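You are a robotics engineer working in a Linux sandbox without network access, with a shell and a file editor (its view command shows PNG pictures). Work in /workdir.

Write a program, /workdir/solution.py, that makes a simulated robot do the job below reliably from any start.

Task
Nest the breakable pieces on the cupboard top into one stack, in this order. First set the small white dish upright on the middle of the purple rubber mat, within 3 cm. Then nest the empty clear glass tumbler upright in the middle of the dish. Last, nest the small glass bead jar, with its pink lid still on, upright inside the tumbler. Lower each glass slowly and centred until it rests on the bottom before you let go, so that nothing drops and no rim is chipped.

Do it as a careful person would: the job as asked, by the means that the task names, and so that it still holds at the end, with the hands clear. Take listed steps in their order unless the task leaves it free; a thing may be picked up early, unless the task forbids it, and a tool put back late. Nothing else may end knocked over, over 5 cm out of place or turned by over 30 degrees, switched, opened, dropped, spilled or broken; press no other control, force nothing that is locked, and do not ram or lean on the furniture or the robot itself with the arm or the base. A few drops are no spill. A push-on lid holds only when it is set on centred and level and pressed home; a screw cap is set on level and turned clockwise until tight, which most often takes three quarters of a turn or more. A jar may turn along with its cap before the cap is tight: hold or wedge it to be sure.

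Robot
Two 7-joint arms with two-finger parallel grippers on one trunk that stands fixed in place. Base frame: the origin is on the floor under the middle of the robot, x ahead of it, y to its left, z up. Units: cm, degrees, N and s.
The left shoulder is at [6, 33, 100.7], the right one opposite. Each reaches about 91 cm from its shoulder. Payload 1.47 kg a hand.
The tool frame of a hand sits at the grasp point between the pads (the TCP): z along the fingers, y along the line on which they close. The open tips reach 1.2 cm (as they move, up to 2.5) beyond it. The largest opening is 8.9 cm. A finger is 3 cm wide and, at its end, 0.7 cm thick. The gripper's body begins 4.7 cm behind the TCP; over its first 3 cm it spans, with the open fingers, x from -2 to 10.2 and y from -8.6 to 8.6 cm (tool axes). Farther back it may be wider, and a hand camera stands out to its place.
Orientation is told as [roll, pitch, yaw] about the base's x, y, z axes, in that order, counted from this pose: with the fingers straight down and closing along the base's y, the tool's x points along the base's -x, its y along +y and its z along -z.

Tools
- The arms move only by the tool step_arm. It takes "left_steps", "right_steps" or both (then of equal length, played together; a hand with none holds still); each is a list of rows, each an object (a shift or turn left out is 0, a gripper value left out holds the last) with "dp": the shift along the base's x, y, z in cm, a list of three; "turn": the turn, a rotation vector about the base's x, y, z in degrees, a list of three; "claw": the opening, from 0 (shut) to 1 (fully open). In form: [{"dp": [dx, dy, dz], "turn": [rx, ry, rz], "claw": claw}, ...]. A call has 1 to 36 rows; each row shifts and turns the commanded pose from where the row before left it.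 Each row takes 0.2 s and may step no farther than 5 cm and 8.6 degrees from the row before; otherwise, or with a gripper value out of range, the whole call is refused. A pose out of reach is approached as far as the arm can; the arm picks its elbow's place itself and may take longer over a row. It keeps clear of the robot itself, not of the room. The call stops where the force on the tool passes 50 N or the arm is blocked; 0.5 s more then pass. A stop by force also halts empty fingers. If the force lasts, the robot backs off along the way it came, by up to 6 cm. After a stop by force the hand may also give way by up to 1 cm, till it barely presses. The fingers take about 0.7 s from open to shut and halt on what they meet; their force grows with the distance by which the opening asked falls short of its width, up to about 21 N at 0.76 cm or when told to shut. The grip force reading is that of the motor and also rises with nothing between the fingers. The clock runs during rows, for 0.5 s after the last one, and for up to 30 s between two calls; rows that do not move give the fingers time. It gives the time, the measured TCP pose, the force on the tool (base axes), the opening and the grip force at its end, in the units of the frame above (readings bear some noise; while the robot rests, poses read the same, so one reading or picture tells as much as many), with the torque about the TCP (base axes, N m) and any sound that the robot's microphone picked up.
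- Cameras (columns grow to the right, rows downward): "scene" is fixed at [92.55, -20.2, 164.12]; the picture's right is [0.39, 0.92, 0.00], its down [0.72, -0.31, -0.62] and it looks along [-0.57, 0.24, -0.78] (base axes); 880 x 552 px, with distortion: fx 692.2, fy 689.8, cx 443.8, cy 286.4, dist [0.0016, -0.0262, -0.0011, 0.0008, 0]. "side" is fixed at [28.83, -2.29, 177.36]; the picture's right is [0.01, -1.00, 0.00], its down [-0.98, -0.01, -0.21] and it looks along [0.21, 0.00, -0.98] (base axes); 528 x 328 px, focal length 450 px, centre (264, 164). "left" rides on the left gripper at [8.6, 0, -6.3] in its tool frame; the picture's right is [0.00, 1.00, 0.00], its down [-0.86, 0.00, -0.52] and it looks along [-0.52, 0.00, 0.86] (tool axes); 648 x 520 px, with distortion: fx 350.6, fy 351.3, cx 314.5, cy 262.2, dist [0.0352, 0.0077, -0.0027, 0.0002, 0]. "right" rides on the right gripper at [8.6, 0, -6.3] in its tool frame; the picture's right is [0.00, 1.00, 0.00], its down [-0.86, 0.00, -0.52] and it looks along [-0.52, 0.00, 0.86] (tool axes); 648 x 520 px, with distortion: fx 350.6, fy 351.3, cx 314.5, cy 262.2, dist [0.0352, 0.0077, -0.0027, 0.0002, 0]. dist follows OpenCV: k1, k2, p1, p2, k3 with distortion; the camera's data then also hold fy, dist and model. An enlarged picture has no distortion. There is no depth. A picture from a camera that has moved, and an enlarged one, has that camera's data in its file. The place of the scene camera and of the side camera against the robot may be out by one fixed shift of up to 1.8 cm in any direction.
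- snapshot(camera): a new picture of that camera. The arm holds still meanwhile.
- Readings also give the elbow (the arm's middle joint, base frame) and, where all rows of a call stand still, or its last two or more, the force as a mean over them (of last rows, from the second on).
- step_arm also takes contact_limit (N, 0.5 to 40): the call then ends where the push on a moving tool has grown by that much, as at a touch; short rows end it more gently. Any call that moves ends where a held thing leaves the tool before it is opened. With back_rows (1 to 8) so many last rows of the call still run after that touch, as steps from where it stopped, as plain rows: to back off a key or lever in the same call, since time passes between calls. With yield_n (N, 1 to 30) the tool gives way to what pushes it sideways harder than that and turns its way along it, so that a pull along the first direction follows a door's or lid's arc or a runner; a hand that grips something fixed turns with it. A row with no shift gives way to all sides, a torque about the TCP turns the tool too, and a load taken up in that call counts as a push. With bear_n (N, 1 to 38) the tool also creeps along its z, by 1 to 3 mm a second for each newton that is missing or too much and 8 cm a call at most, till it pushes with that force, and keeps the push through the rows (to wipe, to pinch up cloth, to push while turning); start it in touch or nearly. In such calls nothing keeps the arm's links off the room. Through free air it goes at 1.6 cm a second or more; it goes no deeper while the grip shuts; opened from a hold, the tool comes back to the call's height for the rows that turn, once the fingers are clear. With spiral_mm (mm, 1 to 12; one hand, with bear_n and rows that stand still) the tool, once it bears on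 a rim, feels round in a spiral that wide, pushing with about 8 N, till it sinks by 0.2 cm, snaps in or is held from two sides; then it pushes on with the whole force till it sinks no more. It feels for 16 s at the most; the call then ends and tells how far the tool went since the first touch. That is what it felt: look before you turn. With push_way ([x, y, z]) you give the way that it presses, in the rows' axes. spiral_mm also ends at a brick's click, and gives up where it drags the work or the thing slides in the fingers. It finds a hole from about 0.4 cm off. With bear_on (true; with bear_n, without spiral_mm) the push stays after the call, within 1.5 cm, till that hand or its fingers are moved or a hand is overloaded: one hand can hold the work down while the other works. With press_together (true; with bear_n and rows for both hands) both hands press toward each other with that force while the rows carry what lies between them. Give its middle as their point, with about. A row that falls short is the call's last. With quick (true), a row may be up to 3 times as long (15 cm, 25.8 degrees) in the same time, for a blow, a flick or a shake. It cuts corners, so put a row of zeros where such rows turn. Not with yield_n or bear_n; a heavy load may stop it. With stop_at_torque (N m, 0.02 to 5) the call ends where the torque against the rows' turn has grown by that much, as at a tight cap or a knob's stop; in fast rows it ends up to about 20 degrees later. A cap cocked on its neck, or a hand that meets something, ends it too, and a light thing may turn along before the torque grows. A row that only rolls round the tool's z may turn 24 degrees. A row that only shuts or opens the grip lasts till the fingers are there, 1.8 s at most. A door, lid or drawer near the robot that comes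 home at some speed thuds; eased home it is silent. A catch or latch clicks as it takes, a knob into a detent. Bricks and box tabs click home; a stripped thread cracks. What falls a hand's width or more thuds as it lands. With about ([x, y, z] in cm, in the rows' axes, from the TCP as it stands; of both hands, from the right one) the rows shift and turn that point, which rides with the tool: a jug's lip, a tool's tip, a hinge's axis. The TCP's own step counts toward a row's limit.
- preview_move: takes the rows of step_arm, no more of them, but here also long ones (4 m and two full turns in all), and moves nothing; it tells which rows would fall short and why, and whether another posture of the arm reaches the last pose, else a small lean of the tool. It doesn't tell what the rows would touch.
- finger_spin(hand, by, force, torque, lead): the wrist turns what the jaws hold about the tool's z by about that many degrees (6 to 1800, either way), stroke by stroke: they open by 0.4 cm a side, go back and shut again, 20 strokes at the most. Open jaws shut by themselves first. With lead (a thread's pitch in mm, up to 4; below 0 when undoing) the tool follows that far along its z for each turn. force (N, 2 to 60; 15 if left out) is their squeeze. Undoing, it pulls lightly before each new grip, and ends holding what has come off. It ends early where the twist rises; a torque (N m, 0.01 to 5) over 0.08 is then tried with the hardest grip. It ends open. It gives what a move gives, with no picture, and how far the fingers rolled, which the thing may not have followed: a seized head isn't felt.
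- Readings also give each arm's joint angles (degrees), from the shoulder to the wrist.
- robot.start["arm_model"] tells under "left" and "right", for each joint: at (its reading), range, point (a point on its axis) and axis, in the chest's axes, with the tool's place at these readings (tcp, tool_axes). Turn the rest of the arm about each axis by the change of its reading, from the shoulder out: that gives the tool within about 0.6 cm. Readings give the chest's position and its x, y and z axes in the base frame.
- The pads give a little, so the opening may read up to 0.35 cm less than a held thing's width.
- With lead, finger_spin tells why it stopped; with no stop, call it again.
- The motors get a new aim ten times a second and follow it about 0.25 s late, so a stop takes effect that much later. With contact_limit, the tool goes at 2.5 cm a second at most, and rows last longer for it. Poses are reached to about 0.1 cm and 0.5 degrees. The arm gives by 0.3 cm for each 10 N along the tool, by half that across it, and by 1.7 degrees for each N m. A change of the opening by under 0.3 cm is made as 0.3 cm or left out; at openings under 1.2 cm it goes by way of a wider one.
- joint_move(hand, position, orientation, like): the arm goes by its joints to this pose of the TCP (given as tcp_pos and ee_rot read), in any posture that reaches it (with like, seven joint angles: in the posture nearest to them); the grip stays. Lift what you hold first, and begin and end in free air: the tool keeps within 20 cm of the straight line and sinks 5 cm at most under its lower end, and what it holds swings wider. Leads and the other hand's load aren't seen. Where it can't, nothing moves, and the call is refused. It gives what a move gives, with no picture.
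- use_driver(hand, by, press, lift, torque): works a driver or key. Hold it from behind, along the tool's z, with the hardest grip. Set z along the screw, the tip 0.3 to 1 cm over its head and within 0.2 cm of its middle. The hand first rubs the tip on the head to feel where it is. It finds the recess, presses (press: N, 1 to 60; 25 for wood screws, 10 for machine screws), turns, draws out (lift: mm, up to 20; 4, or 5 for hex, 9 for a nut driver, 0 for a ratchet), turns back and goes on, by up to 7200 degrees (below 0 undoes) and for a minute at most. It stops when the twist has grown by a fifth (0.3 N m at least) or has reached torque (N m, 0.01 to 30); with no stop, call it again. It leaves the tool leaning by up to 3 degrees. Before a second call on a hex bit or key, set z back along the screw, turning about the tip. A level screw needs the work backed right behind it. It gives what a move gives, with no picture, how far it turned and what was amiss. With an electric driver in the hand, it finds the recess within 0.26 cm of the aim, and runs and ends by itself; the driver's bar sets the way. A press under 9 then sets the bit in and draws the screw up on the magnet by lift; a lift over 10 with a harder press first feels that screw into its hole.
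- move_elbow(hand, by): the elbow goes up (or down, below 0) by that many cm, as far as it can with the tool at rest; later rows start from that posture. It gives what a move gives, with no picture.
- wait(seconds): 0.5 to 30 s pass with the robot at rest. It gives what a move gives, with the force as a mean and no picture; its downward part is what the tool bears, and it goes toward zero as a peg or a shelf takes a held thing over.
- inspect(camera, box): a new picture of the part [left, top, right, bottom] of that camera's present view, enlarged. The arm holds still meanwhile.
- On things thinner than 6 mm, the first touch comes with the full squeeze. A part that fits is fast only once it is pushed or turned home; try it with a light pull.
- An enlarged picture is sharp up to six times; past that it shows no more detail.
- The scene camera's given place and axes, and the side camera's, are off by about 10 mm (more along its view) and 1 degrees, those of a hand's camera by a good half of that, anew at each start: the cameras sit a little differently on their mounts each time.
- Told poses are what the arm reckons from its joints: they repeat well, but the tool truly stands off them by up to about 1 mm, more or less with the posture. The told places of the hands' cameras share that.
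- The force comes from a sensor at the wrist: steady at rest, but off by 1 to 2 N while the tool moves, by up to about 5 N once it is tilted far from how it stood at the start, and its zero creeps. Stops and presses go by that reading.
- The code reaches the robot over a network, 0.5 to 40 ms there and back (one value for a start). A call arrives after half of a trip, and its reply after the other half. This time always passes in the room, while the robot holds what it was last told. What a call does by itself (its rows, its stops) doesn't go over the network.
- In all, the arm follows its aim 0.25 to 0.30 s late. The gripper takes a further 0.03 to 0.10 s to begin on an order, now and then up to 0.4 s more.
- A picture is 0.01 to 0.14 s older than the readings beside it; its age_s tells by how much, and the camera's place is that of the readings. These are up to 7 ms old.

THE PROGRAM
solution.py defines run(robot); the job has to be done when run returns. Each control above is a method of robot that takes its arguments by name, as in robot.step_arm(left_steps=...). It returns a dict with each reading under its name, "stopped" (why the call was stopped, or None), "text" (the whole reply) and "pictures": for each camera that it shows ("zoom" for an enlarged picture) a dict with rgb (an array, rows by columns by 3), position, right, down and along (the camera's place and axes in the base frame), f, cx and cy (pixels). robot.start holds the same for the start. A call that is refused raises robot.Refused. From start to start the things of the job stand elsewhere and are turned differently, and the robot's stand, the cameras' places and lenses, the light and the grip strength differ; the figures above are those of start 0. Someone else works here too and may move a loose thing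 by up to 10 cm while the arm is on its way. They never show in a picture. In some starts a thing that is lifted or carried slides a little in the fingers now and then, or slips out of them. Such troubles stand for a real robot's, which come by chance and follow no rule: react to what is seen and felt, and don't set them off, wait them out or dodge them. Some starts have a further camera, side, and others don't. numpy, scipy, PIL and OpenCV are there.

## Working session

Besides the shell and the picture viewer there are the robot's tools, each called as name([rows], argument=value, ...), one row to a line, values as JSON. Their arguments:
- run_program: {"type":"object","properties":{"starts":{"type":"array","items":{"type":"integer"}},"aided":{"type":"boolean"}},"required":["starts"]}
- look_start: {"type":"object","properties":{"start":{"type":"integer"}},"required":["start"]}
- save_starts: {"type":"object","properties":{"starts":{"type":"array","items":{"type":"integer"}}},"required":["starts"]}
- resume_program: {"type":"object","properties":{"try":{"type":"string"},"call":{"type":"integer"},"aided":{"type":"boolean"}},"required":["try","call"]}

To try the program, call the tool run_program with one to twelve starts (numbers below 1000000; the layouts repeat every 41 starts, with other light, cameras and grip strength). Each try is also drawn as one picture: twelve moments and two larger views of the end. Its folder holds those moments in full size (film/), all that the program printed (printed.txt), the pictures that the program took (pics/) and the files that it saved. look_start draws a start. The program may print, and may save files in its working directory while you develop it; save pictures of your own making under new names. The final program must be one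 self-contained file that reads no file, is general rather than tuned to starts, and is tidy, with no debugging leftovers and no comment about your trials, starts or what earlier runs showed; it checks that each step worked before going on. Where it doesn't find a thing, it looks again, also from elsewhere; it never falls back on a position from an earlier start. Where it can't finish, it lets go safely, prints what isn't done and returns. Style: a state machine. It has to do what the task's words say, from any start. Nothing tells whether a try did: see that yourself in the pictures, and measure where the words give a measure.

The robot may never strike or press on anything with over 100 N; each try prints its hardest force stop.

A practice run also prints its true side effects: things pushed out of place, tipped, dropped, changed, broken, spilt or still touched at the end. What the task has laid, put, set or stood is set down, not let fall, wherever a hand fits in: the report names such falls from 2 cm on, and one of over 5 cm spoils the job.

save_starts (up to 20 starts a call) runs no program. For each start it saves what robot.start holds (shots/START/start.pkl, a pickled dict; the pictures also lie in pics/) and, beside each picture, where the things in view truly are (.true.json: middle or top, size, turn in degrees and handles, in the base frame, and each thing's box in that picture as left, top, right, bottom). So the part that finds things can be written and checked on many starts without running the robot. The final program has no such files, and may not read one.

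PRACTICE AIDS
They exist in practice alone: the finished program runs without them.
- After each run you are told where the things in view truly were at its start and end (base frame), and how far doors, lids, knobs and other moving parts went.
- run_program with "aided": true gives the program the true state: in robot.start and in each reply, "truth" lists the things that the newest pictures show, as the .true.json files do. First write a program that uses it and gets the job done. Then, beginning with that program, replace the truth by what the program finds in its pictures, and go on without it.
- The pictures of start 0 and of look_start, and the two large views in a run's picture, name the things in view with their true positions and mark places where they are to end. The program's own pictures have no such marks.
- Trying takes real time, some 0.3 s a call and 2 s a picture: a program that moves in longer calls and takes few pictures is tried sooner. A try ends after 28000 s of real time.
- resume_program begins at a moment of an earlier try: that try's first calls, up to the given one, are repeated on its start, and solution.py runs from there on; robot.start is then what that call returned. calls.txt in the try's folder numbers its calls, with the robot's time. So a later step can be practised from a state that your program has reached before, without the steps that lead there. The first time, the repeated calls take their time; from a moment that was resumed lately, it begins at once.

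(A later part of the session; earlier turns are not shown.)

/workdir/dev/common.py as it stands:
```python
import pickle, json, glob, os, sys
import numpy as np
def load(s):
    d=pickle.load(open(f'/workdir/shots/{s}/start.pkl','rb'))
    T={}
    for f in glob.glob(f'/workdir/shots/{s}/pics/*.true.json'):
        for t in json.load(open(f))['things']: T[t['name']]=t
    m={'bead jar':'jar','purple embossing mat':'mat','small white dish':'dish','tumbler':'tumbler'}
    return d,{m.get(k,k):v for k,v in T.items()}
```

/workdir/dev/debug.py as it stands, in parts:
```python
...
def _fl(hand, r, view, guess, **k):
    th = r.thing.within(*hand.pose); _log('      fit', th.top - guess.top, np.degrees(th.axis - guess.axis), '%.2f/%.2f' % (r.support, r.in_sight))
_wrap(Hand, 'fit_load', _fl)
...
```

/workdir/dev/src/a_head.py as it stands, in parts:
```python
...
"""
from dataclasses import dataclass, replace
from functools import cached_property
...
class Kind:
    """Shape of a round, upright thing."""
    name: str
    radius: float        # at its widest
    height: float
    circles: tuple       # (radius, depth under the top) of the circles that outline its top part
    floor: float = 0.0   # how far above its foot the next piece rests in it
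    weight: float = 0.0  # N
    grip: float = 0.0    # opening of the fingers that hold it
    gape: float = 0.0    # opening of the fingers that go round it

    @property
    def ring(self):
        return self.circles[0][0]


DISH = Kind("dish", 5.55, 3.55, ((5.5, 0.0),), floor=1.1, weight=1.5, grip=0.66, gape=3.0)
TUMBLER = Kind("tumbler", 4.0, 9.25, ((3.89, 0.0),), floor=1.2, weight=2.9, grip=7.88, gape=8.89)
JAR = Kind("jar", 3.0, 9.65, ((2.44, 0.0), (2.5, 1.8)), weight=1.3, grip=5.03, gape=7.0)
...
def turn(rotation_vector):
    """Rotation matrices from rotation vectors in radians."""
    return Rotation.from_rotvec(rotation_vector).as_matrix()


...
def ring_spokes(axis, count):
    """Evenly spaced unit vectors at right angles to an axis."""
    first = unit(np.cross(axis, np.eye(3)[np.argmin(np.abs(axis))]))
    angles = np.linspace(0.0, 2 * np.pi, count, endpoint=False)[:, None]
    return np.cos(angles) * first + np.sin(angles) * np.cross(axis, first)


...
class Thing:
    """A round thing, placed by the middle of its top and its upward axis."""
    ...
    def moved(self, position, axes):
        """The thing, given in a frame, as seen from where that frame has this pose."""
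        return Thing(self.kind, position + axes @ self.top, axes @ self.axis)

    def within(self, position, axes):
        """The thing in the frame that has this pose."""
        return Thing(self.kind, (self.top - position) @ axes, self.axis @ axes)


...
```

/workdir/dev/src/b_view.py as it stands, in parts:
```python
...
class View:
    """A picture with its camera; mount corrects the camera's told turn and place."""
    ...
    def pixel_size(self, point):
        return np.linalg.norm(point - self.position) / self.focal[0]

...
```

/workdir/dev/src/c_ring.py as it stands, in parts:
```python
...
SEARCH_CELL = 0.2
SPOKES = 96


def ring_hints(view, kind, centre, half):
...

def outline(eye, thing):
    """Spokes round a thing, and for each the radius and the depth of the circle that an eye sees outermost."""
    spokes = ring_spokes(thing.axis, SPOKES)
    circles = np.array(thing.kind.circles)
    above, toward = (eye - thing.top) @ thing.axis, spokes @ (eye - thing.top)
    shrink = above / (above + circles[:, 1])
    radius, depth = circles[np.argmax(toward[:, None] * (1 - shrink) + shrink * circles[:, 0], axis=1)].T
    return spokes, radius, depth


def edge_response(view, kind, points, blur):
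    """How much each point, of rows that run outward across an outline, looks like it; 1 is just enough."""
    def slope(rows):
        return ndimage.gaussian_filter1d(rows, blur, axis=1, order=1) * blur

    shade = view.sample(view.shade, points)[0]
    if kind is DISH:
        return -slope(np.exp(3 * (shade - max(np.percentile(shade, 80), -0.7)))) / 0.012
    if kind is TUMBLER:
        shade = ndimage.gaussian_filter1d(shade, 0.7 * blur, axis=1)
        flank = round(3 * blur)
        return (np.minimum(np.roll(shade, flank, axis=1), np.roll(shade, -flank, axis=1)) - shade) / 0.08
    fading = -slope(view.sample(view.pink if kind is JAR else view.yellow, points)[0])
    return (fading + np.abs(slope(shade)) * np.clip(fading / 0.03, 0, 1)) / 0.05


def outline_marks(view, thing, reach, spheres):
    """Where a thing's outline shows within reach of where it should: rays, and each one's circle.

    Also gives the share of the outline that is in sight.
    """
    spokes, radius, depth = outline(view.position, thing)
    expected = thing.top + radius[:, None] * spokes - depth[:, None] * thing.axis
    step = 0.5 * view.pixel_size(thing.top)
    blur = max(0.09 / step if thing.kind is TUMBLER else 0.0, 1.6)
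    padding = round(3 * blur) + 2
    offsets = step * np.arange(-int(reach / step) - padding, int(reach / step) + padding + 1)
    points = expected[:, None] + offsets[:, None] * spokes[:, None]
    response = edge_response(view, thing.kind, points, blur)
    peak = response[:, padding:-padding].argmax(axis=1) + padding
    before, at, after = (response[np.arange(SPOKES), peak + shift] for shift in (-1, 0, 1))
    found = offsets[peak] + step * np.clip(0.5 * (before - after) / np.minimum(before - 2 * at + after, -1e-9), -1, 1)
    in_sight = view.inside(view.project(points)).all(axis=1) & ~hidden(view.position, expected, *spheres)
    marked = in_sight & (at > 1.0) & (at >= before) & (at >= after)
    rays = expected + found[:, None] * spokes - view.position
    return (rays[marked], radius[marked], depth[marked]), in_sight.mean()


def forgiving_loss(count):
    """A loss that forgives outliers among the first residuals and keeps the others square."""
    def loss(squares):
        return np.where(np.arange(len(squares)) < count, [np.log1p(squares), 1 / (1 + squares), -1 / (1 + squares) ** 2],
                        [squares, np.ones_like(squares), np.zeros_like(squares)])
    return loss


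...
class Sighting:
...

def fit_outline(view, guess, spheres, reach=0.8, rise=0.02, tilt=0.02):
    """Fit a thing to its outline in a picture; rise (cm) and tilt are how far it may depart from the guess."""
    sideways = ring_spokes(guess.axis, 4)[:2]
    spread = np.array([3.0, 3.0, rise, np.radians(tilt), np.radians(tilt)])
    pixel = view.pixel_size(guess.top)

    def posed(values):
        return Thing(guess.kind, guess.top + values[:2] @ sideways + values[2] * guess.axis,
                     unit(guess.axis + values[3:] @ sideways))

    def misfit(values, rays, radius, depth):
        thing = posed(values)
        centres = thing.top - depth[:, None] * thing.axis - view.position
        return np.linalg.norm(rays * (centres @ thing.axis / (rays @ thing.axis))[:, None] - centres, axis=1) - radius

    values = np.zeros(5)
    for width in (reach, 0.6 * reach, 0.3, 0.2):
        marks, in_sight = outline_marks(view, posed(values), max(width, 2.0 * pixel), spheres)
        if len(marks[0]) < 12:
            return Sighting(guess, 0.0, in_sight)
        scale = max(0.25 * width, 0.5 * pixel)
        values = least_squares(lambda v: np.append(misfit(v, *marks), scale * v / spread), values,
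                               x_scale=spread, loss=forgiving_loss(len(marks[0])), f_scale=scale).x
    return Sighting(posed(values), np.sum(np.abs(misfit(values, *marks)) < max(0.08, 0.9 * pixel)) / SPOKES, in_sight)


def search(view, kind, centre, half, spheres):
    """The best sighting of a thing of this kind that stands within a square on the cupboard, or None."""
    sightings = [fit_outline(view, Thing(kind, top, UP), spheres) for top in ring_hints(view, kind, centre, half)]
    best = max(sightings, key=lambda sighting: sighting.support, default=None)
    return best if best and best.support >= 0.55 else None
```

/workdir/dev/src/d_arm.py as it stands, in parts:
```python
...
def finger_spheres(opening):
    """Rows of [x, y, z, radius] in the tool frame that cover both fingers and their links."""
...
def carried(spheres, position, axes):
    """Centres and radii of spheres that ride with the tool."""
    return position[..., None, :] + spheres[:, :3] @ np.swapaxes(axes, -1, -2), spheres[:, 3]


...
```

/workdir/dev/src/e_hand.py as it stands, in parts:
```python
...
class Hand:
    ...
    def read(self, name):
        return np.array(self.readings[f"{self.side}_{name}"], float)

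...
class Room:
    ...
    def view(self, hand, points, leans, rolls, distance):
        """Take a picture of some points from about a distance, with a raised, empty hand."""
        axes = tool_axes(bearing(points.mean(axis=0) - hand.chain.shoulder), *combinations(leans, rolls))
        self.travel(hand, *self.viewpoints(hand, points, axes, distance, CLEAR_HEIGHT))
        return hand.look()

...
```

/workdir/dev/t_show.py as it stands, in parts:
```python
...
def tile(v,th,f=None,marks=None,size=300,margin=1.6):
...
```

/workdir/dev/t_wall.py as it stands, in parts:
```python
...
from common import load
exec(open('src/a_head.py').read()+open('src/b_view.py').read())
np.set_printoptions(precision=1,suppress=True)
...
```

```bash
cd /workdir/dev; cat lib.py t_inhand.py t_show.py; cat ../runs/013_start32/log.txt | head -150
```

```text
import json,glob,cv2,sys,pickle,time
sys.path.insert(0,'/workdir/dev')
from common import *
exec(compile(''.join(open(f).read() for f in sorted(glob.glob('/workdir/dev/src/[a-z]_*.py'))),'sol','exec'))
np.set_printoptions(precision=2,suppress=True,linewidth=200)
NAMES={'small white dish':DISH,'tumbler':TUMBLER,'bead jar':JAR}
def true_things(lst):
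    out={}
    for t in lst:
        if t['name'] in NAMES:
            k=NAMES[t['name']]; c=np.array(t['centre'],float)
            out[k]=Thing(k,c+UP*(k.height-t['size'][2]/2),UP)
        if t['name']=='lid': out[BOTTLE]=standing(BOTTLE,t['centre'],82.)
    return out
from t_show import *
S=pickle.load(open(sys.argv[1]+'/shots.pkl','rb')); want=list(map(int,sys.argv[2:]))
ims=[]
for s in S:
    if s['n'] not in want: continue
    v=View(s['pic'],s['mount']); im=s['pic']['rgb'][:,:,::-1].copy()
    if s['load']:
        k={x.name:x for x in PIECES}[s['load'][0]]
        th=Thing(k,*s['load'][1:]).moved(*s['pose'])
        for r,d in k.circles+(((3.5,9.25),) if k is TUMBLER else ()):
            for q in v.project(th.top-d*th.axis+r*ring_spokes(th.axis,40)): cv2.circle(im,tuple(np.round(q).astype(int)),1,(0,0,255),-1)
    cv2.putText(im,f"{s['n']} {s['state']}",(5,25),0,.8,(0,200,0),2)
    ims.append(im)
sheet(ims,3)
from lib import *
def tile(v,th,f=None,marks=None,size=300,margin=1.6):
    c=v.project(th.top); r=th.kind.ring*margin/v.pixel_size(th.top)
    M=np.array([[size/2/r,0,size/2-c[0]*size/2/r],[0,size/2/r,size/2-c[1]*size/2/r]])
    im=cv2.warpAffine(v.picture['rgb'][:,:,::-1].copy(),M,(size,size),flags=cv2.INTER_CUBIC)
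    def dots(P,col):
        for q in v.project(P)@M[:,:2].T+M[:,2]:
            if np.abs(q).max()<3000: cv2.circle(im,tuple(np.round(q).astype(int)),1,col,-1)
    if f is not None: dots(f.top+f.kind.ring*ring_spokes(f.axis,24),(0,200,0))
    if marks is not None: dots(marks,(0,0,255))
    return im
def sheet(ims,n=6,path='/workdir/dev/m.png'):
    ims=list(ims)+[ims[0]*0]*(-len(ims)%n)
    cv2.imwrite(path,np.vstack([np.hstack(ims[i:i+n]) for i in range(0,len(ims),n)]))
if __name__=='__main__':
    ims=[]
    for s in (6,17,21,29,31):
        out,pics,wall=pickle.load(open(f'/workdir/runs/008_start{s}/survey.pkl','rb'))
        for side in('left','right'):
            P=[o for o in out if o[0]==side]
            mount,mat,mis=fit_mount([o[2] for o in P if o[1]!='d'],find_mat(View(P[0][2])))
            L=[o for o in P if DISH in true_things(o[3])]
            o=min(L,key=lambda o:np.linalg.norm(o[2]['position']-true_things(o[3])[DISH].top))
            v=View(o[2],mount); g=standing(DISH,true_things(o[3])[DISH].top,82.)
            rays,sight,marked=ring_marks(v,g,.5,NO_SPHERES)
            ims.append(tile(v,g,g,(v.position+rays)[marked]))
    for n in('d1','d2','d3','d4','d5'):
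        o=pickle.load(open(f'/workdir/runs/006_start32/{n}.pkl','rb')); v=View(o['pic']); 
        T=o['truth']; T=T if isinstance(T,list) else list(T.values())
        g=true_things(T)[DISH]; ims.append(tile(v,g))
    sheet(ims,5)
   0.0 #0 orient None
   7.3 #2 calibrate None
  18.8 #12 calibrate None left [ 44.6   14.74 115.16] az -34 lean 15 [ 23. -20.   1. 111.   3.  74.  40.]
  37.3 #25 calibrate None right [ 38.05   8.64 115.11] az 46 lean 15 [ 36.  -2.  17.  93.  -1.  74. -42.]
  37.3 #25 choose None right [ 38.05   8.64 115.11] az 46 lean 15 [ 36.  -2.  17.  93.  -1.  74. -42.]
  37.3 #25 survey None right [ 38.05   8.64 115.11] az 46 lean 15 [ 36.  -2.  17.  93.  -1.  74. -42.]
  41.3    #28 seen tumbler [-0.08 -0.18 -0.01] d51 | jar [-0.07 -0.03  0.04] d47 | bottle [ 95.85  -8.36 103.81] d48 |
  44.1    #31 seen tumbler [-0.27 -0.26 -0.02] d57 | jar [-0.22 -0.18  0.03] d46 | bottle [ 95.58  -8.52 103.82] d46 |
  52.1    #38 seen dish [ 0.1  -0.08  0.  ] d68 | tumbler [-0.09  0.09 -0.04] d49 | jar [-0.01  0.04  0.02] d52 |
  52.1 #38 choose None left [ 48.65  17.53 128.4 ] az -20 lean 25 [ 19. -15.   1.  88.   0.  82.  -0.]
  63.4 #45 approach dish left [ 60.57 -15.68  95.23] az -70 lean 22 [38. 40.  1. 69. 14. 53. 53.]
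  63.4    #46 seen dish [-0.03 -0.05 -0.02] d22 |
  66.6    #48 seen dish [-0.02 -0.09 -0.03] d19 |
  70.3 #49 grip dish left [ 61.73 -19.17  85.91] az -70 lean 22 [40. 54.  1. 61. 13. 47. 53.]
  74.2       fit [ 0.08  0.05 -0.04] [ 0.88 -0.2  -0.07] 0.67/0.78
  74.2    #52 load None top [-0.12 -0.09 -0.03] tilt 0.0 true tilt,foot (0, 82.0) foot 81.97 w 0.7
  77.7       fit [-0.01 -0.02 -0.05] [-0.14  0.13  0.05] 0.71/0.78
  77.7    #55 load False top [-0.06 -0.15 -0.1 ] tilt 0.1 true tilt,foot (0, 85.4) foot 85.40 w 0.7
  77.7 #55 carry dish left [ 61.81 -19.11  89.35] az -70 lean 22 [40. 52.  1. 58. 13. 51. 54.]
  86.8 #59 centre dish left [43.45 11.99 89.57] az -70 lean 22 [ 29. -10.  -4. 146.  29.  32.  22.]
  86.8       fit [ 0.04 -0.02 -0.01] [-0.17  0.39  0.15] 0.56/0.78
  86.8    #60 load False top [-0.12 -0.15 -0.05] tilt 0.2 true tilt,foot (0, 85.6) foot 85.65 w 0.7
  86.8    #60 seen
  88.1 #61 lower dish left [43.29 11.99 89.62] az -70 lean 22 [ 29. -11.  -4. 146.  29.  32.  22.]
  88.1       F [ 0.3 -0.1 -1.2] z 89.62 left 3.53 w 0.7 (array([45.2 ,  7.1 , 89.25]), 0, 85.7)
  89.2       F [ 0.2 -0.1 -1.1] z 89.62 left 3.53 w 0.7 (array([45.2 ,  7.1 , 89.25]), 0, 85.7)
  94.5       F [ 0.3 -0.3 -0.8] z 86.57 left 0.48 w 0.7 (array([45.3 ,  7.1 , 86.25]), 0, 82.6)
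  96.8       F [ 0.4 -0.2 -0.8] z 86.53 left 0.44 w 0.7 (array([45.3 ,  7.1 , 86.15]), 1, 82.5)
  99.1       F [ 0.3 -0.4 -0.6] z 86.49 left 0.40 w 0.7 (array([45.3 ,  7.1 , 86.15]), 1, 82.5)
 101.4       F [ 0.3 -0.4 -0.9] z 86.45 left 0.36 w 0.7 (array([45.3 ,  7.1 , 86.05]), 1, 82.5)
 102.5    #72 step_arm STOP stopped in row 8 (left hand): the force on the tool changed by as much as was asked; the commanded pose now lies on the row's line, as far along as the tool got []
 104.7       F [ 0.1 -0.4 -1.2] z 86.08 left -0.01 w 0.7 (array([45.3 ,  7.1 , 85.75]), 0, 82.1)
 105.8    #74 step_arm STOP stopped in row 3 (left hand): the force on the tool changed by as much as was asked; the commanded pose now lies on the row's line, as far along as the tool got []
 106.9       F [ 0.3 -0.5 -0.7] z 86.05 left -0.04 w 0.7 (array([45.3 ,  7.1 , 85.75]), 0, 82.1)
 109.2       F [ 0.2 -0.3 -0.8] z 86.05 left -0.04 w 0.7 (array([45.3 ,  7.1 , 85.75]), 0, 82.1)
 111.5       F [ 0.  -0.3 -0.3] z 86.04 left -0.05 w 0.7 (array([45.3 ,  7.1 , 85.75]), 0, 82.1)
 113.8       F [-0.1 -0.1  1.9] z 86.01 left -0.08 w 0.7 (array([45.3 ,  7.1 , 85.75]), 0, 82.1)
 114.9 #81 release dish left [43.34 12.04 86.01] az -70 lean 22 [ 31.  -6.  -5. 148.  35.  26.  16.]
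 121.5 #83 verify dish left [43.3  12.04 91.92] az -70 lean 22 [ 28. -13.  -4. 144.  25.  36.  26.]
 125.8    #87 seen dish [-0.03 -0.07  0.01] d40 | tumbler [-0.02  0.09 -0.05] d35 | jar [0.   0.1  0.02] d37 |
 125.8 #87 choose dish left [ 46.    11.27 115.71] az -34 lean 15 [ 25. -15.   2. 106.   2.  74.  23.]
 135.3 #94 approach tumbler left [63.1  18.02 98.77] az 80 lean 0 [14. 23.  1. 83. -1. 74.  5.]
 135.3    #95 seen dish [-0.04 -0.12 -0.01] d36 | tumbler [ 0.04 -0.   -0.03] d18 |
 138.5    #97 seen dish [-0.1  -0.16 -0.04] d33 | tumbler [ 0.01 -0.01  0.01] d14 |
 142.1 #98 grip tumbler left [63.23 17.99 88.83] az -28 lean 0 [14. 27.  2. 94. -1. 59.  6.]
 145.2       fit [ 0.74  0.15 -0.57] [-0.51 -1.87  0.02] 0.33/0.51
 145.2    #101 load None top [0.02 0.04 0.01] tilt 0.0 true tilt,foot (0, 82.0) foot 82.01 w 7.88
 148.8       fit [ 0.32 -0.16 -0.44] [3.2  1.7  0.05] 0.33/0.47
 148.8    #104 load True top [0.3  0.13 0.42] tilt 3.6 true tilt,foot (1, 85.4) foot 85.94 w 7.88
 148.8 #104 carry tumbler left [63.17 17.98 92.32] az -88 lean 1 [13. 25.  2. 91. -0. 64.  5.]
 155.1 #108 centre tumbler left [45.1   6.64 94.  ] az -35 lean 4 [ 24.  -1.  10. 123.   0.  54.  24.]
 155.1       fit [ 1.38 -0.28 -1.51] [ 5.85 -0.68  0.6 ] 0.09/0.31
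 155.1    #109 load False top [0.08 0.27 0.5 ] tilt 0.4 true tilt,foot (3, 86.8) foot 87.60 w 7.88
 155.1    #109 seen dish [-0.13 -0.02 -0.02] d18 |
 156.4 #110 lower tumbler left [45.09  6.79 94.02] az -43 lean 4 [ 24.  -1.  10. 124.   1.  53.  24.]
 156.4       F [ 0.2 -0.3 -2.7] z 94.02 left 4.45 w 7.88 (array([45.1 ,  6.7 , 96.45]), 4, 86.8)
 157.5       F [ 0.2 -0.2 -2.7] z 94.02 left 4.45 w 7.88 (array([45.1 ,  6.7 , 96.45]), 4, 86.8)
 158.6    #113 step_arm STOP stopped in row 22 (left hand): the force on the tool changed by as much as was asked; the commanded pose now lies on the row's line, as far along as the tool got []
 163.5       F [ 0.5  0.5 -1.1] z 90.28 left 0.71 w 7.88 (array([45.2 ,  6.8 , 92.65]), 4, 83.1)
 165.8       F [ 0.2  0.3 -0.5] z 90.26 left 0.69 w 7.88 (array([45.2 ,  6.8 , 92.65]), 4, 83.1)
 168.1       F [ 0.3  0.2 -0.6] z 90.25 left 0.68 w 7.88 (array([45.2 ,  6.8 , 92.65]), 4, 83.1)
 170.4       F [ 0.1 -0.1 -0.4] z 90.23 left 0.66 w 7.88 (array([45.2 ,  6.8 , 92.65]), 4, 83.0)
 172.7       F [0.3 0.2 2.1] z 90.21 left 0.64 w 7.92 (array([45.2 ,  6.8 , 92.65]), 4, 83.0)
 173.8       fit [0.02 0.01 0.01] [-0.99  0.17 -0.04] 0.34/0.47
 173.8    #123 load False top [0.06 0.37 0.41] tilt 0.5 true tilt,foot (4, 83.0) foot 83.81 w 7.92
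 173.8    !! Setback('the tumbler came to rest 0.6 cm too high')
 173.8 #123 recover tumbler left [45.19  6.89 90.21] az -44 lean 4 [ 24.   2.  10. 127.   1.  47.  24.]
 177.4 #124 carry tumbler left [45.16  6.86 93.82] az -43 lean 4 [ 24.  -1.  10. 124.   1.  53.  24.]
 177.4 #125 centre tumbler left [45.16  6.86 93.82] az -43 lean 4 [ 24.  -1.  10. 124.   1.  53.  24.]
 177.4       fit [ 1.15 -0.56 -1.17] [2.87 8.78 0.92] 0.17/0.35
 177.4    #126 load False top [0.04 0.32 0.42] tilt 0.3 true tilt,foot (4, 86.6) foot 87.42 w 7.88
 177.4    #126 seen dish [-0.03 -0.05 -0.01] d18 |
 178.8 #127 lower tumbler left [45.11  6.77 94.05] az -43 lean 4 [ 24.  -1.  10. 124.   1.  53.  24.]
 178.8       F [-0.1 -0.1 -2.6] z 94.05 left 4.46 w 7.88 (array([45.1 ,  6.7 , 96.45]), 4, 86.8)
 179.9       F [-0.3 -0.1 -2.7] z 94.05 left 4.46 w 7.88 (array([45.1 ,  6.7 , 96.45]), 4, 86.8)
 181.1    #130 step_arm STOP stopped in row 22 (left hand): the force on the tool changed by as much as was asked; the commanded pose now lies on the row's line, as far along as the tool got []
 185.9       F [ 0.   0.2 -1.7] z 90.29 left 0.70 w 7.88 (array([45.2 ,  6.7 , 92.65]), 4, 83.1)
 187.0    #132 step_arm STOP stopped in row 4 (left hand): the force on the tool changed by as much as was asked; the commanded pose now lies on the row's line, as far along as the tool got []
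 188.4       F [ 0.   0.3 -1.4] z 90.28 left 0.69 w 7.88 (array([45.2 ,  6.7 , 92.65]), 4, 83.1)
 190.7       F [ 0.   0.1 -1. ] z 90.25 left 0.66 w 7.88 (array([45.2 ,  6.7 , 92.65]), 4, 83.0)
 193.0       F [ 0.   0.2 -0.3] z 90.22 left 0.63 w 7.88 (array([45.2 ,  6.7 , 92.65]), 4, 83.0)
 195.3       F [ 0.2  0.2 -0.6] z 90.22 left 0.63 w 7.88 (array([45.2 ,  6.8 , 92.65]), 4, 83.0)
 197.6       F [0.3 0.3 2.1] z 90.19 left 0.60 w 7.92 (array([45.2 ,  6.8 , 92.65]), 4, 83.0)
 198.8       fit [ 0.03  0.01 -0.03] [-0.27  0.02 -0.01] 0.35/0.47
 198.8    #142 load False top [0.06 0.34 0.39] tilt 0.5 true tilt,foot (4, 83.0) foot 83.79 w 7.92
 198.8    !! Setback('the tumbler came to rest 0.6 cm too high')
 198.8 #142 recover tumbler left [45.19  6.86 90.19] az -44 lean 4 [ 24.   2.  10. 127.   1.  47.  24.]
 202.4 #143 carry tumbler left [45.14  6.82 93.99] az -43 lean 4 [ 23.  -1.  10. 124.   1.  53.  24.]
 202.4 #144 centre tumbler left [45.14  6.82 93.99] az -43 lean 4 [ 23.  -1.  10. 124.   1.  53.  24.]
 202.4       fit [ 1.01 -0.54 -1.04] [3.12 7.64 0.77] 0.22/0.41
 202.4    #145 load False top [0.02 0.38 0.49] tilt 0.3 true tilt,foot (4, 86.8) foot 87.59 w 7.88
 202.4    #145 seen dish [-0.08 -0.07 -0.  ] d19 |
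 203.8 #146 lower tumbler left [45.09  6.74 93.98] az -43 lean 4 [ 24.  -1.  10. 124.   1.  53.  24.]
 203.8       F [ 0.  -0.2 -2.9] z 93.98 left 4.39 w 7.88 (array([45.1 ,  6.7 , 96.35]), 4, 86.8)
 204.9       F [ 0.1 -0.2 -2.8] z 93.98 left 4.39 w 7.88 (array([45.1 ,  6.7 , 96.35]), 4, 86.8)
 211.0       F [ 0.3  0.1 -0.8] z 90.25 left 0.66 w 7.88 (array([45.1 ,  6.7 , 92.65]), 4, 83.1)
 213.3       F [ 0.3  0.2 -0.8] z 90.25 left 0.66 w 7.88 (array([45.1 ,  6.7 , 92.65]), 4, 83.1)
 215.6       F [ 0.1  0.1 -0.8] z 90.25 left 0.66 w 7.88 (array([45.1 ,  6.7 , 92.65]), 4, 83.1)
 217.9       F [0.5 0.1 1.6] z 90.22 left 0.63 w 7.92 (array([45.1 ,  6.7 , 92.65]), 4, 83.0)
 219.0       fit [0.01 0.01 0.02] [-0.53  0.06 -0.02] 0.33/0.47
 219.0    #157 load False top [0.09 0.38 0.42] tilt 0.5 true tilt,foot (4, 83.0) foot 83.82 w 7.92
 219.0    !! Setback('the tumbler came to rest 0.6 cm too high')
 219.0 #157 recover tumbler left [45.11  6.81 90.22] az -45 lean 4 [ 23.   2.  10. 127.   1.  47.  24.]
 219.0 #157 carry tumbler left [45.11  6.81 90.22] az -45 lean 4 [ 23.   2.  10. 127.   1.  47.  24.]
 230.7 #161 centre tumbler left [62.98 17.71 91.87] az -38 lean 4 [13. 22.  1. 96.  1. 57.  4.]
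 230.7       fit [ 0.76 -0.41 -0.75] [2.22 5.23 0.41] 0.25/0.36
 230.7    #162 load False top [0.05 0.36 0.47] tilt 0.2 true tilt,foot (4, 84.7) foot 85.47 w 7.88
 230.7    #162 seen
 232.0 #163 lower tumbler left [62.99 17.7  91.89] az -38 lean 4 [14. 23.  1. 96.  1. 58.  5.]
 232.0       F [-0.2 -0.5 -2.6] z 91.89 left 3.49 w 7.88 (array([63.  , 17.6 , 94.25]), 3, 84.7)
 233.1       F [-0.2 -0.5 -2.7] z 91.89 left 3.49 w 7.88 (array([63.  , 17.6 , 94.25]), 3, 84.7)
 234.2    #166 step_arm STOP stopped in row 16 (left hand): the force on the tool changed by as much as was asked; the commanded pose now lies on the row's line, as far along as the tool got []
 238.1       F [-0.1 -0.4 -2.5] z 89.05 left 0.65 w 7.88 (array([63.1 , 17.6 , 91.45]), 3, 81.9)
 239.2    #168 step_arm STOP stopped in row 4 (left hand): the force on the tool changed by as much as was asked; the commanded pose now lies on the row's line, as far along as the tool got []
 240.6       F [-0.1 -0.3 -2.6] z 89.05 left 0.65 w 7.88 (array([63.1 , 17.6 , 91.45]), 3, 81.9)
 241.7    #170 step_arm STOP stopped in row 5 (left hand): the force on the tool changed by as much as was asked; the commanded pose now lies on the row's line, as far along as the tool got []
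 243.2       F [ 0.1 -0.5 -2.3] z 89.04 left 0.64 w 7.88 (array([63.1 , 17.6 , 91.45]), 3, 81.9)
 245.4       F [ 0.3 -0.7 -0.6] z 89.03 left 0.63 w 7.88 (array([63.1 , 17.6 , 91.45]), 3, 81.9)
 247.8       F [ 0.3 -0.6 -0.5] z 89.03 left 0.63 w 7.88 (array([63.1 , 17.6 , 91.45]), 3, 81.9)
 250.1       F [ 0.2 -0.7 -0.5] z 89.03 left 0.63 w 7.88 (array([63.1 , 17.6 , 91.45]), 3, 81.9)
 252.4       F [ 0.7 -0.9  2.3] z 89.01 left 0.61 w 7.92 (array([63.1 , 17.6 , 91.45]), 3, 81.9)
 253.5       fit [ 1.02 -0.53 -1.09] [4.49 7.35 0.9 ] 0.24/0.35
 253.5    #180 load False top [0.08 0.31 0.41] tilt 0.6 true tilt,foot (3, 81.9) foot 82.61 w 7.92
 253.5    !! Setback('the tumbler came to rest 0.6 cm too high')
 253.5 #180 recover tumbler left [63.09 17.68 89.01] az -37 lean 3 [14. 25.  1. 98.  1. 54.  5.]
 256.5 #181 carry tumbler left [63.07 17.73 91.79] az -38 lean 4 [13. 23.  1. 96.  1. 58.  5.]
 256.5 #182 centre tumbler left [63.07 17.73 91.79] az -38 lean 4 [13. 23.  1. 96.  1. 58.  5.]
 256.5       fit [ 0.03  0.01 -0.01] [-0.12 -0.14 -0.01] 0.34/0.48
 256.5    #183 load False top [0.06 0.26 0.49] tilt 0.4 true tilt,foot (3, 84.6) foot 85.39 w 7.88
 256.5    #183 seen
 257.9 #184 lower tumbler left [63.07 17.71 91.9 ] az -39 lean 4 [13. 23.  1. 96.  1. 58.  4.]
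 257.9       F [ 0.  -0.5 -2.6] z 91.91 left 3.51 w 7.88 (array([63.1 , 17.7 , 94.25]), 4, 84.7)
 259.0       F [-0.1 -0.5 -2.8] z 91.91 left 3.51 w 7.88 (array([63.1 , 17.6 , 94.25]), 4, 84.7)
 260.2    #187 step_arm STOP stopped in row 18 (left hand): the force on the tool changed by as much as was asked; the commanded pose now lies on the row's line, as far along as the tool got []
 264.2       F [-0.2 -0.4 -2.5] z 89.05 left 0.65 w 7.88 (array([63.1 , 17.6 , 91.45]), 3, 81.9)
 265.3    #189 step_arm STOP stopped in row 4 (left hand): the force on the tool changed by as much as was asked; the commanded pose now lies on the row's line, as far along as the tool got []
 266.8       F [-0.1 -0.4 -2.5] z 89.05 left 0.65 w 7.88 (array([63.1 , 17.6 , 91.45]), 3, 81.9)
 267.9    #191 step_arm STOP stopped in row 5 (left hand): the force on the tool changed by as much as was asked; the commanded pose now lies on the row's line, as far along as the tool got []
 269.4       F [-0.3 -0.3 -2.6] z 89.04 left 0.64 w 7.88 (array([63.1 , 17.6 , 91.45]), 3, 81.9)
 270.5    #193 step_arm STOP stopped in row 4 (left hand): the force on the tool changed by as much as was asked; the commanded pose now lies on the row's line, as far along as the tool got []
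 271.9       F [-0.5 -0.3 -2.6] z 89.04 left 0.64 w 7.88 (array([63.1 , 17.6 , 91.45]), 3, 81.9)
 273.0    #195 step_arm STOP stopped in row 4 (left hand): the force on the tool changed by as much as was asked; the commanded pose now lies on the row's line, as far along as the tool got []
 274.4       F [-0.5 -0.2 -2.6] z 89.04 left 0.64 w 7.88 (array([63.1 , 17.6 , 91.45]), 3, 81.9)
 275.5    #197 step_arm STOP stopped in row 3 (left hand): the force on the tool changed by as much as was asked; the commanded pose now lies on the row's line, as far along as the tool got []
 276.5       F [-0.5 -0.3 -2.7] z 89.05 left 0.65 w 7.88 (array([63.1 , 17.6 , 91.45]), 3, 81.9)
 277.6    #199 step_arm STOP stopped in row 4 (left hand): the force on the tool changed by as much as was asked; the commanded pose now lies on the row's line, as far along as the tool got []
 279.0       F [-0.5 -0.2 -2.5] z 89.04 left 0.64 w 7.88 (array([63.1 , 17.6 , 91.45]), 3, 81.9)
 280.2    #201 step_arm STOP stopped in row 5 (left hand): the force on the tool changed by as much as was asked; the commanded pose now lies on the row's line, as far along as the tool got []
 281.6       F [-0.4 -0.5 -2.5] z 89.04 left 0.64 w 7.88 (array([63.1 , 17.6 , 91.45]), 3, 81.9)
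 282.8    #203 step_arm STOP stopped in row 5 (left hand): the force on the tool changed by as much as was asked; the commanded pose now lies on the row's line, as far along as the tool got []
```

View /workdir/dev/m.png

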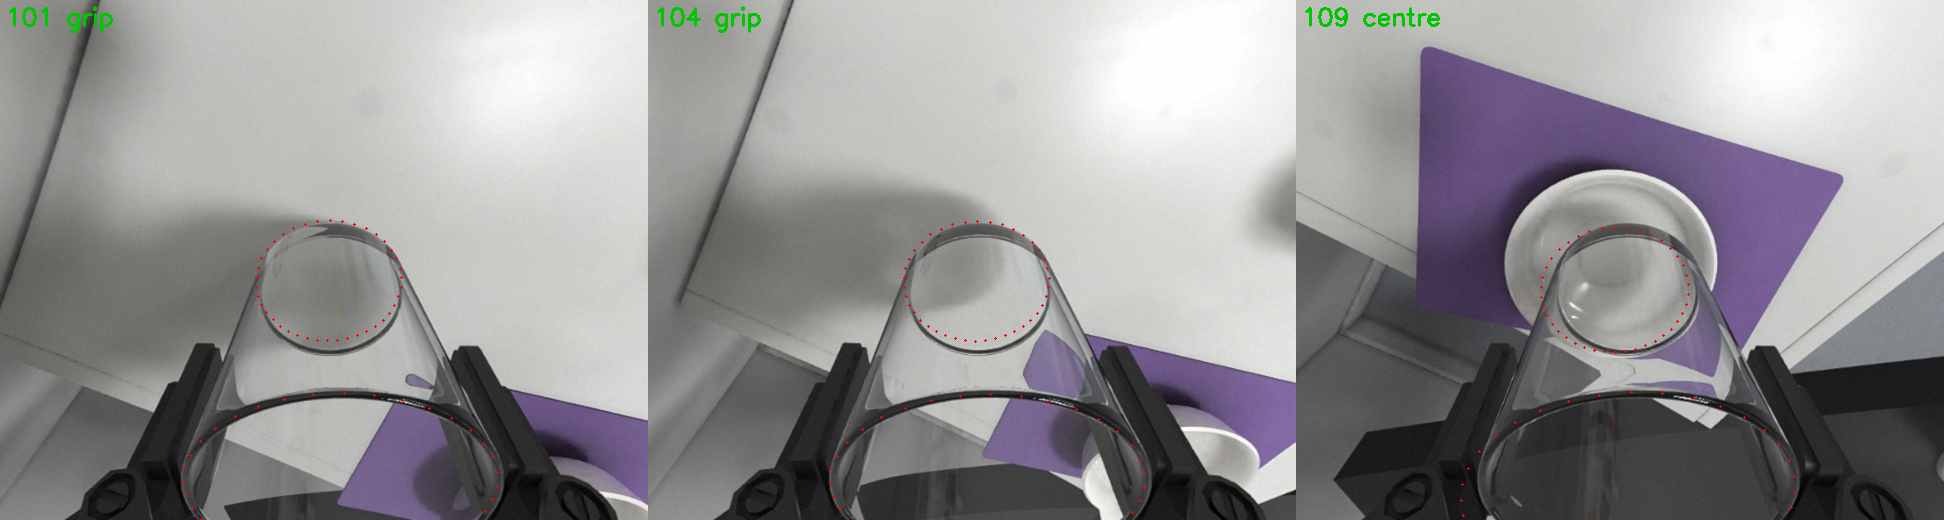

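```bash
cd /workdir/dev; python - <<'EOF'
import re
p='src/a_head.py'; s=open(p).read()
s=s.replace("from dataclasses import dataclass, replace","from dataclasses import dataclass")
s=s.replace("""    gape: float = 0.0    # opening of the fingers that go round it
""","""    gape: float = 0.0    # opening of the fingers that go round it
    inner: tuple = ()    # circles that show through its wall from close by
""")
s=s.replace("grip=7.88, gape=8.89)","grip=7.88, gape=8.89, inner=((3.25, 8.05),))")
open(p,'w').write(s)

p='src/c_ring.py'; s=open(p).read()
a=s.index("def outline(eye"); b=s.index("def edge_response")
s=s[:a]+'''def outline(eye, thing, held):
    """Spokes round a thing, each with the radius and the depth of a circle that an eye sees there."""
    spokes = ring_spokes(thing.axis, SPOKES)
    circles = np.array(thing.kind.circles)
    above, toward = (eye - thing.top) @ thing.axis, spokes @ (eye - thing.top)
    shrink = above / (above + circles[:, 1])
    outermost = circles[np.argmax(toward[:, None] * (1 - shrink) + shrink * circles[:, 0], axis=1)]
    rounds = [outermost] + [np.tile(circle, (SPOKES, 1)) for circle in thing.kind.inner if held]
    return np.tile(spokes, (len(rounds), 1)), *np.concatenate(rounds).T


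'''+s[b:]
s=s.replace("def outline_marks(view, thing, reach, spheres):","def outline_marks(view, thing, reach, spheres, held):")
s=s.replace("spokes, radius, depth = outline(view.position, thing)","spokes, radius, depth = outline(view.position, thing, held)")
s=s.replace("response[np.arange(SPOKES), peak + shift]","response[np.arange(len(peak)), peak + shift]")
s=s.replace("    Also gives the share of the outline that is in sight.","    Also gives how much of the outline is in sight, in full rounds.")
s=s.replace("depth[marked]), in_sight.mean()","depth[marked]), in_sight.sum() / SPOKES")
a=s.index("def fit_outline"); b=s.index("def search(")
s=s[:a]+'''def displaced(thing, frame, motion):
    """A thing after a shift (cm) and a turn (degrees) that are told in a frame."""
    origin, axes = frame
    return thing.within(origin, axes).moved(origin + axes @ motion[:3], axes @ turn(np.radians(motion[3:])))


def fit_outline(view, guess, spheres, reach=0.8, tool=None, spread=ON_LEVEL):
    """Fit a thing to its outline in a picture; spread is how far it may be displaced from the guess.

    A held thing comes with the tool's pose, which is then the frame of that displacement.
    """
    frame, pixel = tool or (guess.top, np.eye(3)), view.pixel_size(guess.top)

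    def misfit(motion, rays, radius, depth):
        thing = displaced(guess, frame, motion)
        centres = thing.top - depth[:, None] * thing.axis - view.position
        return np.linalg.norm(rays * (centres @ thing.axis / (rays @ thing.axis))[:, None] - centres, axis=1) - radius

    motion = np.zeros(6)
    for width in (reach, 0.6 * reach, min(reach, 0.3), 0.2):
        marks, in_sight = outline_marks(view, displaced(guess, frame, motion), max(width, 2.0 * pixel), spheres, tool is not None)
        if len(marks[0]) < 12:
            return Sighting(guess, 0.0, in_sight)
        scale = max(0.25 * width, 0.5 * pixel)
        motion = least_squares(lambda m: np.append(misfit(m, *marks), scale * m / spread), motion,
                               x_scale=spread, loss=forgiving_loss(len(marks[0])), f_scale=scale).x
    support = np.sum(np.abs(misfit(motion, *marks)) < max(0.08, 0.9 * pixel)) / SPOKES
    return Sighting(displaced(guess, frame, motion), support, in_sight)


'''+s[b:]
s=s.replace("SPOKES = 96\n","SPOKES = 96\nON_LEVEL = np.array([3.0, 3.0, 0.02, 0.02, 0.02, 0.02])\n")
open(p,'w').write(s)
EOF
cat > t_ring2.py <<'EOF'
from t_show import *
S=pickle.load(open('../runs/013_start32/shots.pkl','rb'))
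ref=next(s for s in S if s['n']==104); 
load=Thing(TUMBLER,*ref['load'][1:])
print(load.top,load.axis)
import dataclasses
for r,d in ((3.25,8.05),(3.2,8.05),(3.3,8.05),(3.15,8.05),(3.2,7.9)):
  K=dataclasses.replace(TUMBLER,inner=((r,d),))
  import lib; lib.TUMBLER=K
  print(r,d)
  for s in S:
    if s['n'] in (101,104,109,123,126,162,180):
        v=View(s['pic'],s['mount']); g=Thing(K,load.top,load.axis).moved(*s['pose'])
        t=time.time()
        f=fit_outline(v,g,carried(finger_spheres(s['opening'])+[0,0,0,.1],*s['pose']),0.4,s['pose'],np.array([.5,.1,.5,.5,4,.5]))
        w=f.thing.within(*s['pose']); print(s['n'],w.top-load.top,np.degrees(w.axis-load.axis),'%.2f/%.2f'%(f.support,f.in_sight),'%.2fs'%(time.time()-t))
EOF
python t_ring2.py
```

```text
[-0.12  0.   -2.42] [ 0.    0.01 -1.  ]
3.25 8.05
101 [ 0.38  0.02 -0.28] [-0.47  0.07  0.  ] 0.93/1.53 0.04s
104 [ 0.45  0.05 -0.3 ] [-0.45  0.03  0.  ] 0.94/1.52 0.03s
109 [ 0.47  0.05 -0.34] [-0.44  0.1   0.  ] 0.93/1.51 0.03s
123 [ 0.49  0.03 -0.38] [-0.2   0.24  0.  ] 1.04/1.51 0.03s
126 [ 0.55  0.07 -0.38] [-0.36  0.2   0.  ] 0.93/1.50 0.03s
162 [ 0.49  0.   -0.33] [-0.22  0.02 -0.  ] 0.95/1.52 0.03s
180 [ 0.45  0.02 -0.27] [-0.22  0.08  0.  ] 1.06/1.54 0.03s
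3.2 8.05
101 [ 0.41  0.04 -0.31] [-0.24  0.07  0.  ] 0.89/1.51 0.03s
104 [ 0.71  0.02 -0.54] [0.11 0.01 0.  ] 0.95/1.49 0.03s
109 [ 0.68  0.03 -0.54] [-0.    0.04  0.  ] 0.94/1.49 0.03s
123 [ 0.67  0.01 -0.56] [0.15 0.16 0.  ] 1.03/1.49 0.03s
126 [ 0.73  0.03 -0.56] [0.02 0.01 0.  ] 0.92/1.49 0.03s
162 [ 0.71 -0.02 -0.54] [0.22 0.   0.  ] 0.92/1.49 0.03s
180 [ 0.67 -0.03 -0.49] [ 0.19 -0.1   0.  ] 0.97/1.51 0.03s
3.3 8.05
101 [ 0.34  0.01 -0.23] [-0.61  0.18  0.  ] 0.85/1.53 0.03s
104 [ 0.37  0.05 -0.23] [-0.52  0.13  0.  ] 1.00/1.53 0.03s
109 [ 0.36  0.05 -0.24] [-0.6   0.07  0.  ] 0.97/1.53 0.03s
123 [ 0.36  0.05 -0.26] [-0.45  0.34  0.  ] 1.07/1.53 0.03s
126 [ 0.4   0.05 -0.25] [-0.61  0.06  0.  ] 0.97/1.53 0.03s
162 [ 0.38  0.04 -0.23] [-0.37  0.23  0.  ] 0.98/1.53 0.03s
180 [ 0.38  0.03 -0.21] [-0.33  0.2   0.  ] 1.01/1.55 0.03s
3.15 8.05
101 [ 0.74  0.   -0.61] [0.19 0.05 0.  ] 0.83/1.48 0.03s
104 [ 0.87  0.02 -0.69] [0.42 0.06 0.  ] 1.02/1.48 0.03s
109 [ 0.88  0.03 -0.73] [0.4  0.13 0.  ] 0.94/1.49 0.03s
123 [ 0.87 -0.01 -0.74] [0.51 0.12 0.  ] 1.01/1.50 0.03s
126 [ 0.93  0.02 -0.75] [ 0.39 -0.01  0.  ] 0.96/1.50 0.04s
162 [ 0.89 -0.02 -0.71] [0.57 0.02 0.01] 0.91/1.48 0.03s
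180 [ 0.84 -0.03 -0.64] [ 0.51 -0.05  0.  ] 0.98/1.48 0.03s
3.2 7.9
101 [ 0.43  0.03 -0.29] [-0.86  0.11  0.  ] 0.91/1.53 0.03s
104 [ 0.64  0.03 -0.44] [-0.57  0.16  0.  ] 0.95/1.49 0.03s
109 [ 0.61  0.03 -0.44] [-0.7   0.01  0.  ] 0.91/1.49 0.03s
123 [ 0.62  0.01 -0.48] [-0.5   0.21  0.  ] 0.97/1.49 0.03s
126 [ 0.67  0.02 -0.46] [-0.67 -0.05  0.  ] 0.97/1.49 0.03s
162 [ 0.66 -0.01 -0.46] [-0.42  0.11  0.  ] 0.95/1.49 0.03s
180 [ 0.58 -0.02 -0.35] [-0.56 -0.04  0.  ] 1.00/1.53 0.03s
```

```bash
cd /workdir/dev; sed -i 's/for r,d in (.*):$/for r,d in ((3.35,8.05),(3.4,8.05),(3.4,8.2),(3.45,8.2)):/' t_ring2.py; python t_ring2.py
```

```text
[-0.12  0.   -2.42] [ 0.    0.01 -1.  ]
3.35 8.05
101 [ 0.27 -0.01 -0.17] [-0.74  0.32  0.  ] 0.77/1.56 0.03s
104 [ 0.3   0.04 -0.17] [-0.62  0.3   0.  ] 0.93/1.54 0.03s
109 [ 0.27  0.08 -0.17] [-0.77  0.24  0.  ] 0.92/1.55 0.03s
123 [ 0.24  0.03 -0.16] [-0.66  0.34  0.  ] 0.95/1.55 0.03s
126 [ 0.29  0.06 -0.14] [-0.79  0.09  0.  ] 0.89/1.54 0.03s
162 [ 0.3   0.03 -0.16] [-0.51  0.28  0.  ] 0.90/1.55 0.03s
180 [ 0.26 -0.   -0.11] [-0.54  0.15  0.  ] 0.94/1.55 0.03s
3.4 8.05
101 [-0.04  0.04  0.13] [-1.28  0.18  0.01] 0.83/1.59 0.03s
104 [0.12 0.03 0.  ] [-0.98  0.19  0.01] 0.84/1.57 0.03s
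109 [0.05 0.06 0.08] [-1.02  0.02  0.01] 0.88/1.58 0.03s
123 [0.03 0.06 0.05] [-1.    0.42  0.01] 1.00/1.58 0.03s
126 [0.1  0.08 0.05] [-1.1   0.08  0.01] 0.93/1.57 0.03s
162 [ 0.16 -0.01 -0.03] [-0.76  0.26  0.  ] 0.88/1.57 0.03s
180 [0.04 0.03 0.12] [-0.98  0.16  0.01] 0.94/1.59 0.03s
3.4 8.2
101 [ 0.1   0.01 -0.04] [-0.5   0.26  0.  ] 0.76/1.56 0.04s
104 [ 0.2   0.03 -0.11] [-0.28  0.23  0.  ] 0.90/1.56 0.03s
109 [ 0.12  0.07 -0.04] [-0.41  0.1   0.  ] 0.89/1.57 0.03s
123 [ 0.1   0.06 -0.05] [-0.35  0.35  0.  ] 0.97/1.57 0.03s
126 [ 0.17  0.08 -0.07] [-0.49  0.15  0.  ] 0.90/1.56 0.03s
162 [ 0.2   0.01 -0.11] [-0.13  0.25  0.  ] 0.92/1.56 0.03s
180 [ 0.11  0.01 -0.  ] [-0.26  0.11  0.  ] 0.94/1.57 0.03s
3.45 8.2
101 [-0.22  0.07  0.26] [-1.01  0.14  0.01] 0.88/1.54 0.03s
104 [-0.06  0.07  0.15] [-0.73  0.1   0.  ] 0.92/1.55 0.03s
109 [-0.1   0.06  0.2 ] [-0.74 -0.09  0.  ] 0.88/1.54 0.03s
123 [-0.1   0.06  0.14] [-0.68  0.31  0.  ] 1.00/1.57 0.03s
126 [-0.03  0.07  0.15] [-0.74 -0.02  0.  ] 0.92/1.54 0.03s
162 [-0.05  0.06  0.15] [-0.56  0.28  0.  ] 0.93/1.58 0.03s
180 [-0.1   0.04  0.21] [-0.67  0.1   0.  ] 0.94/1.57 0.03s
```

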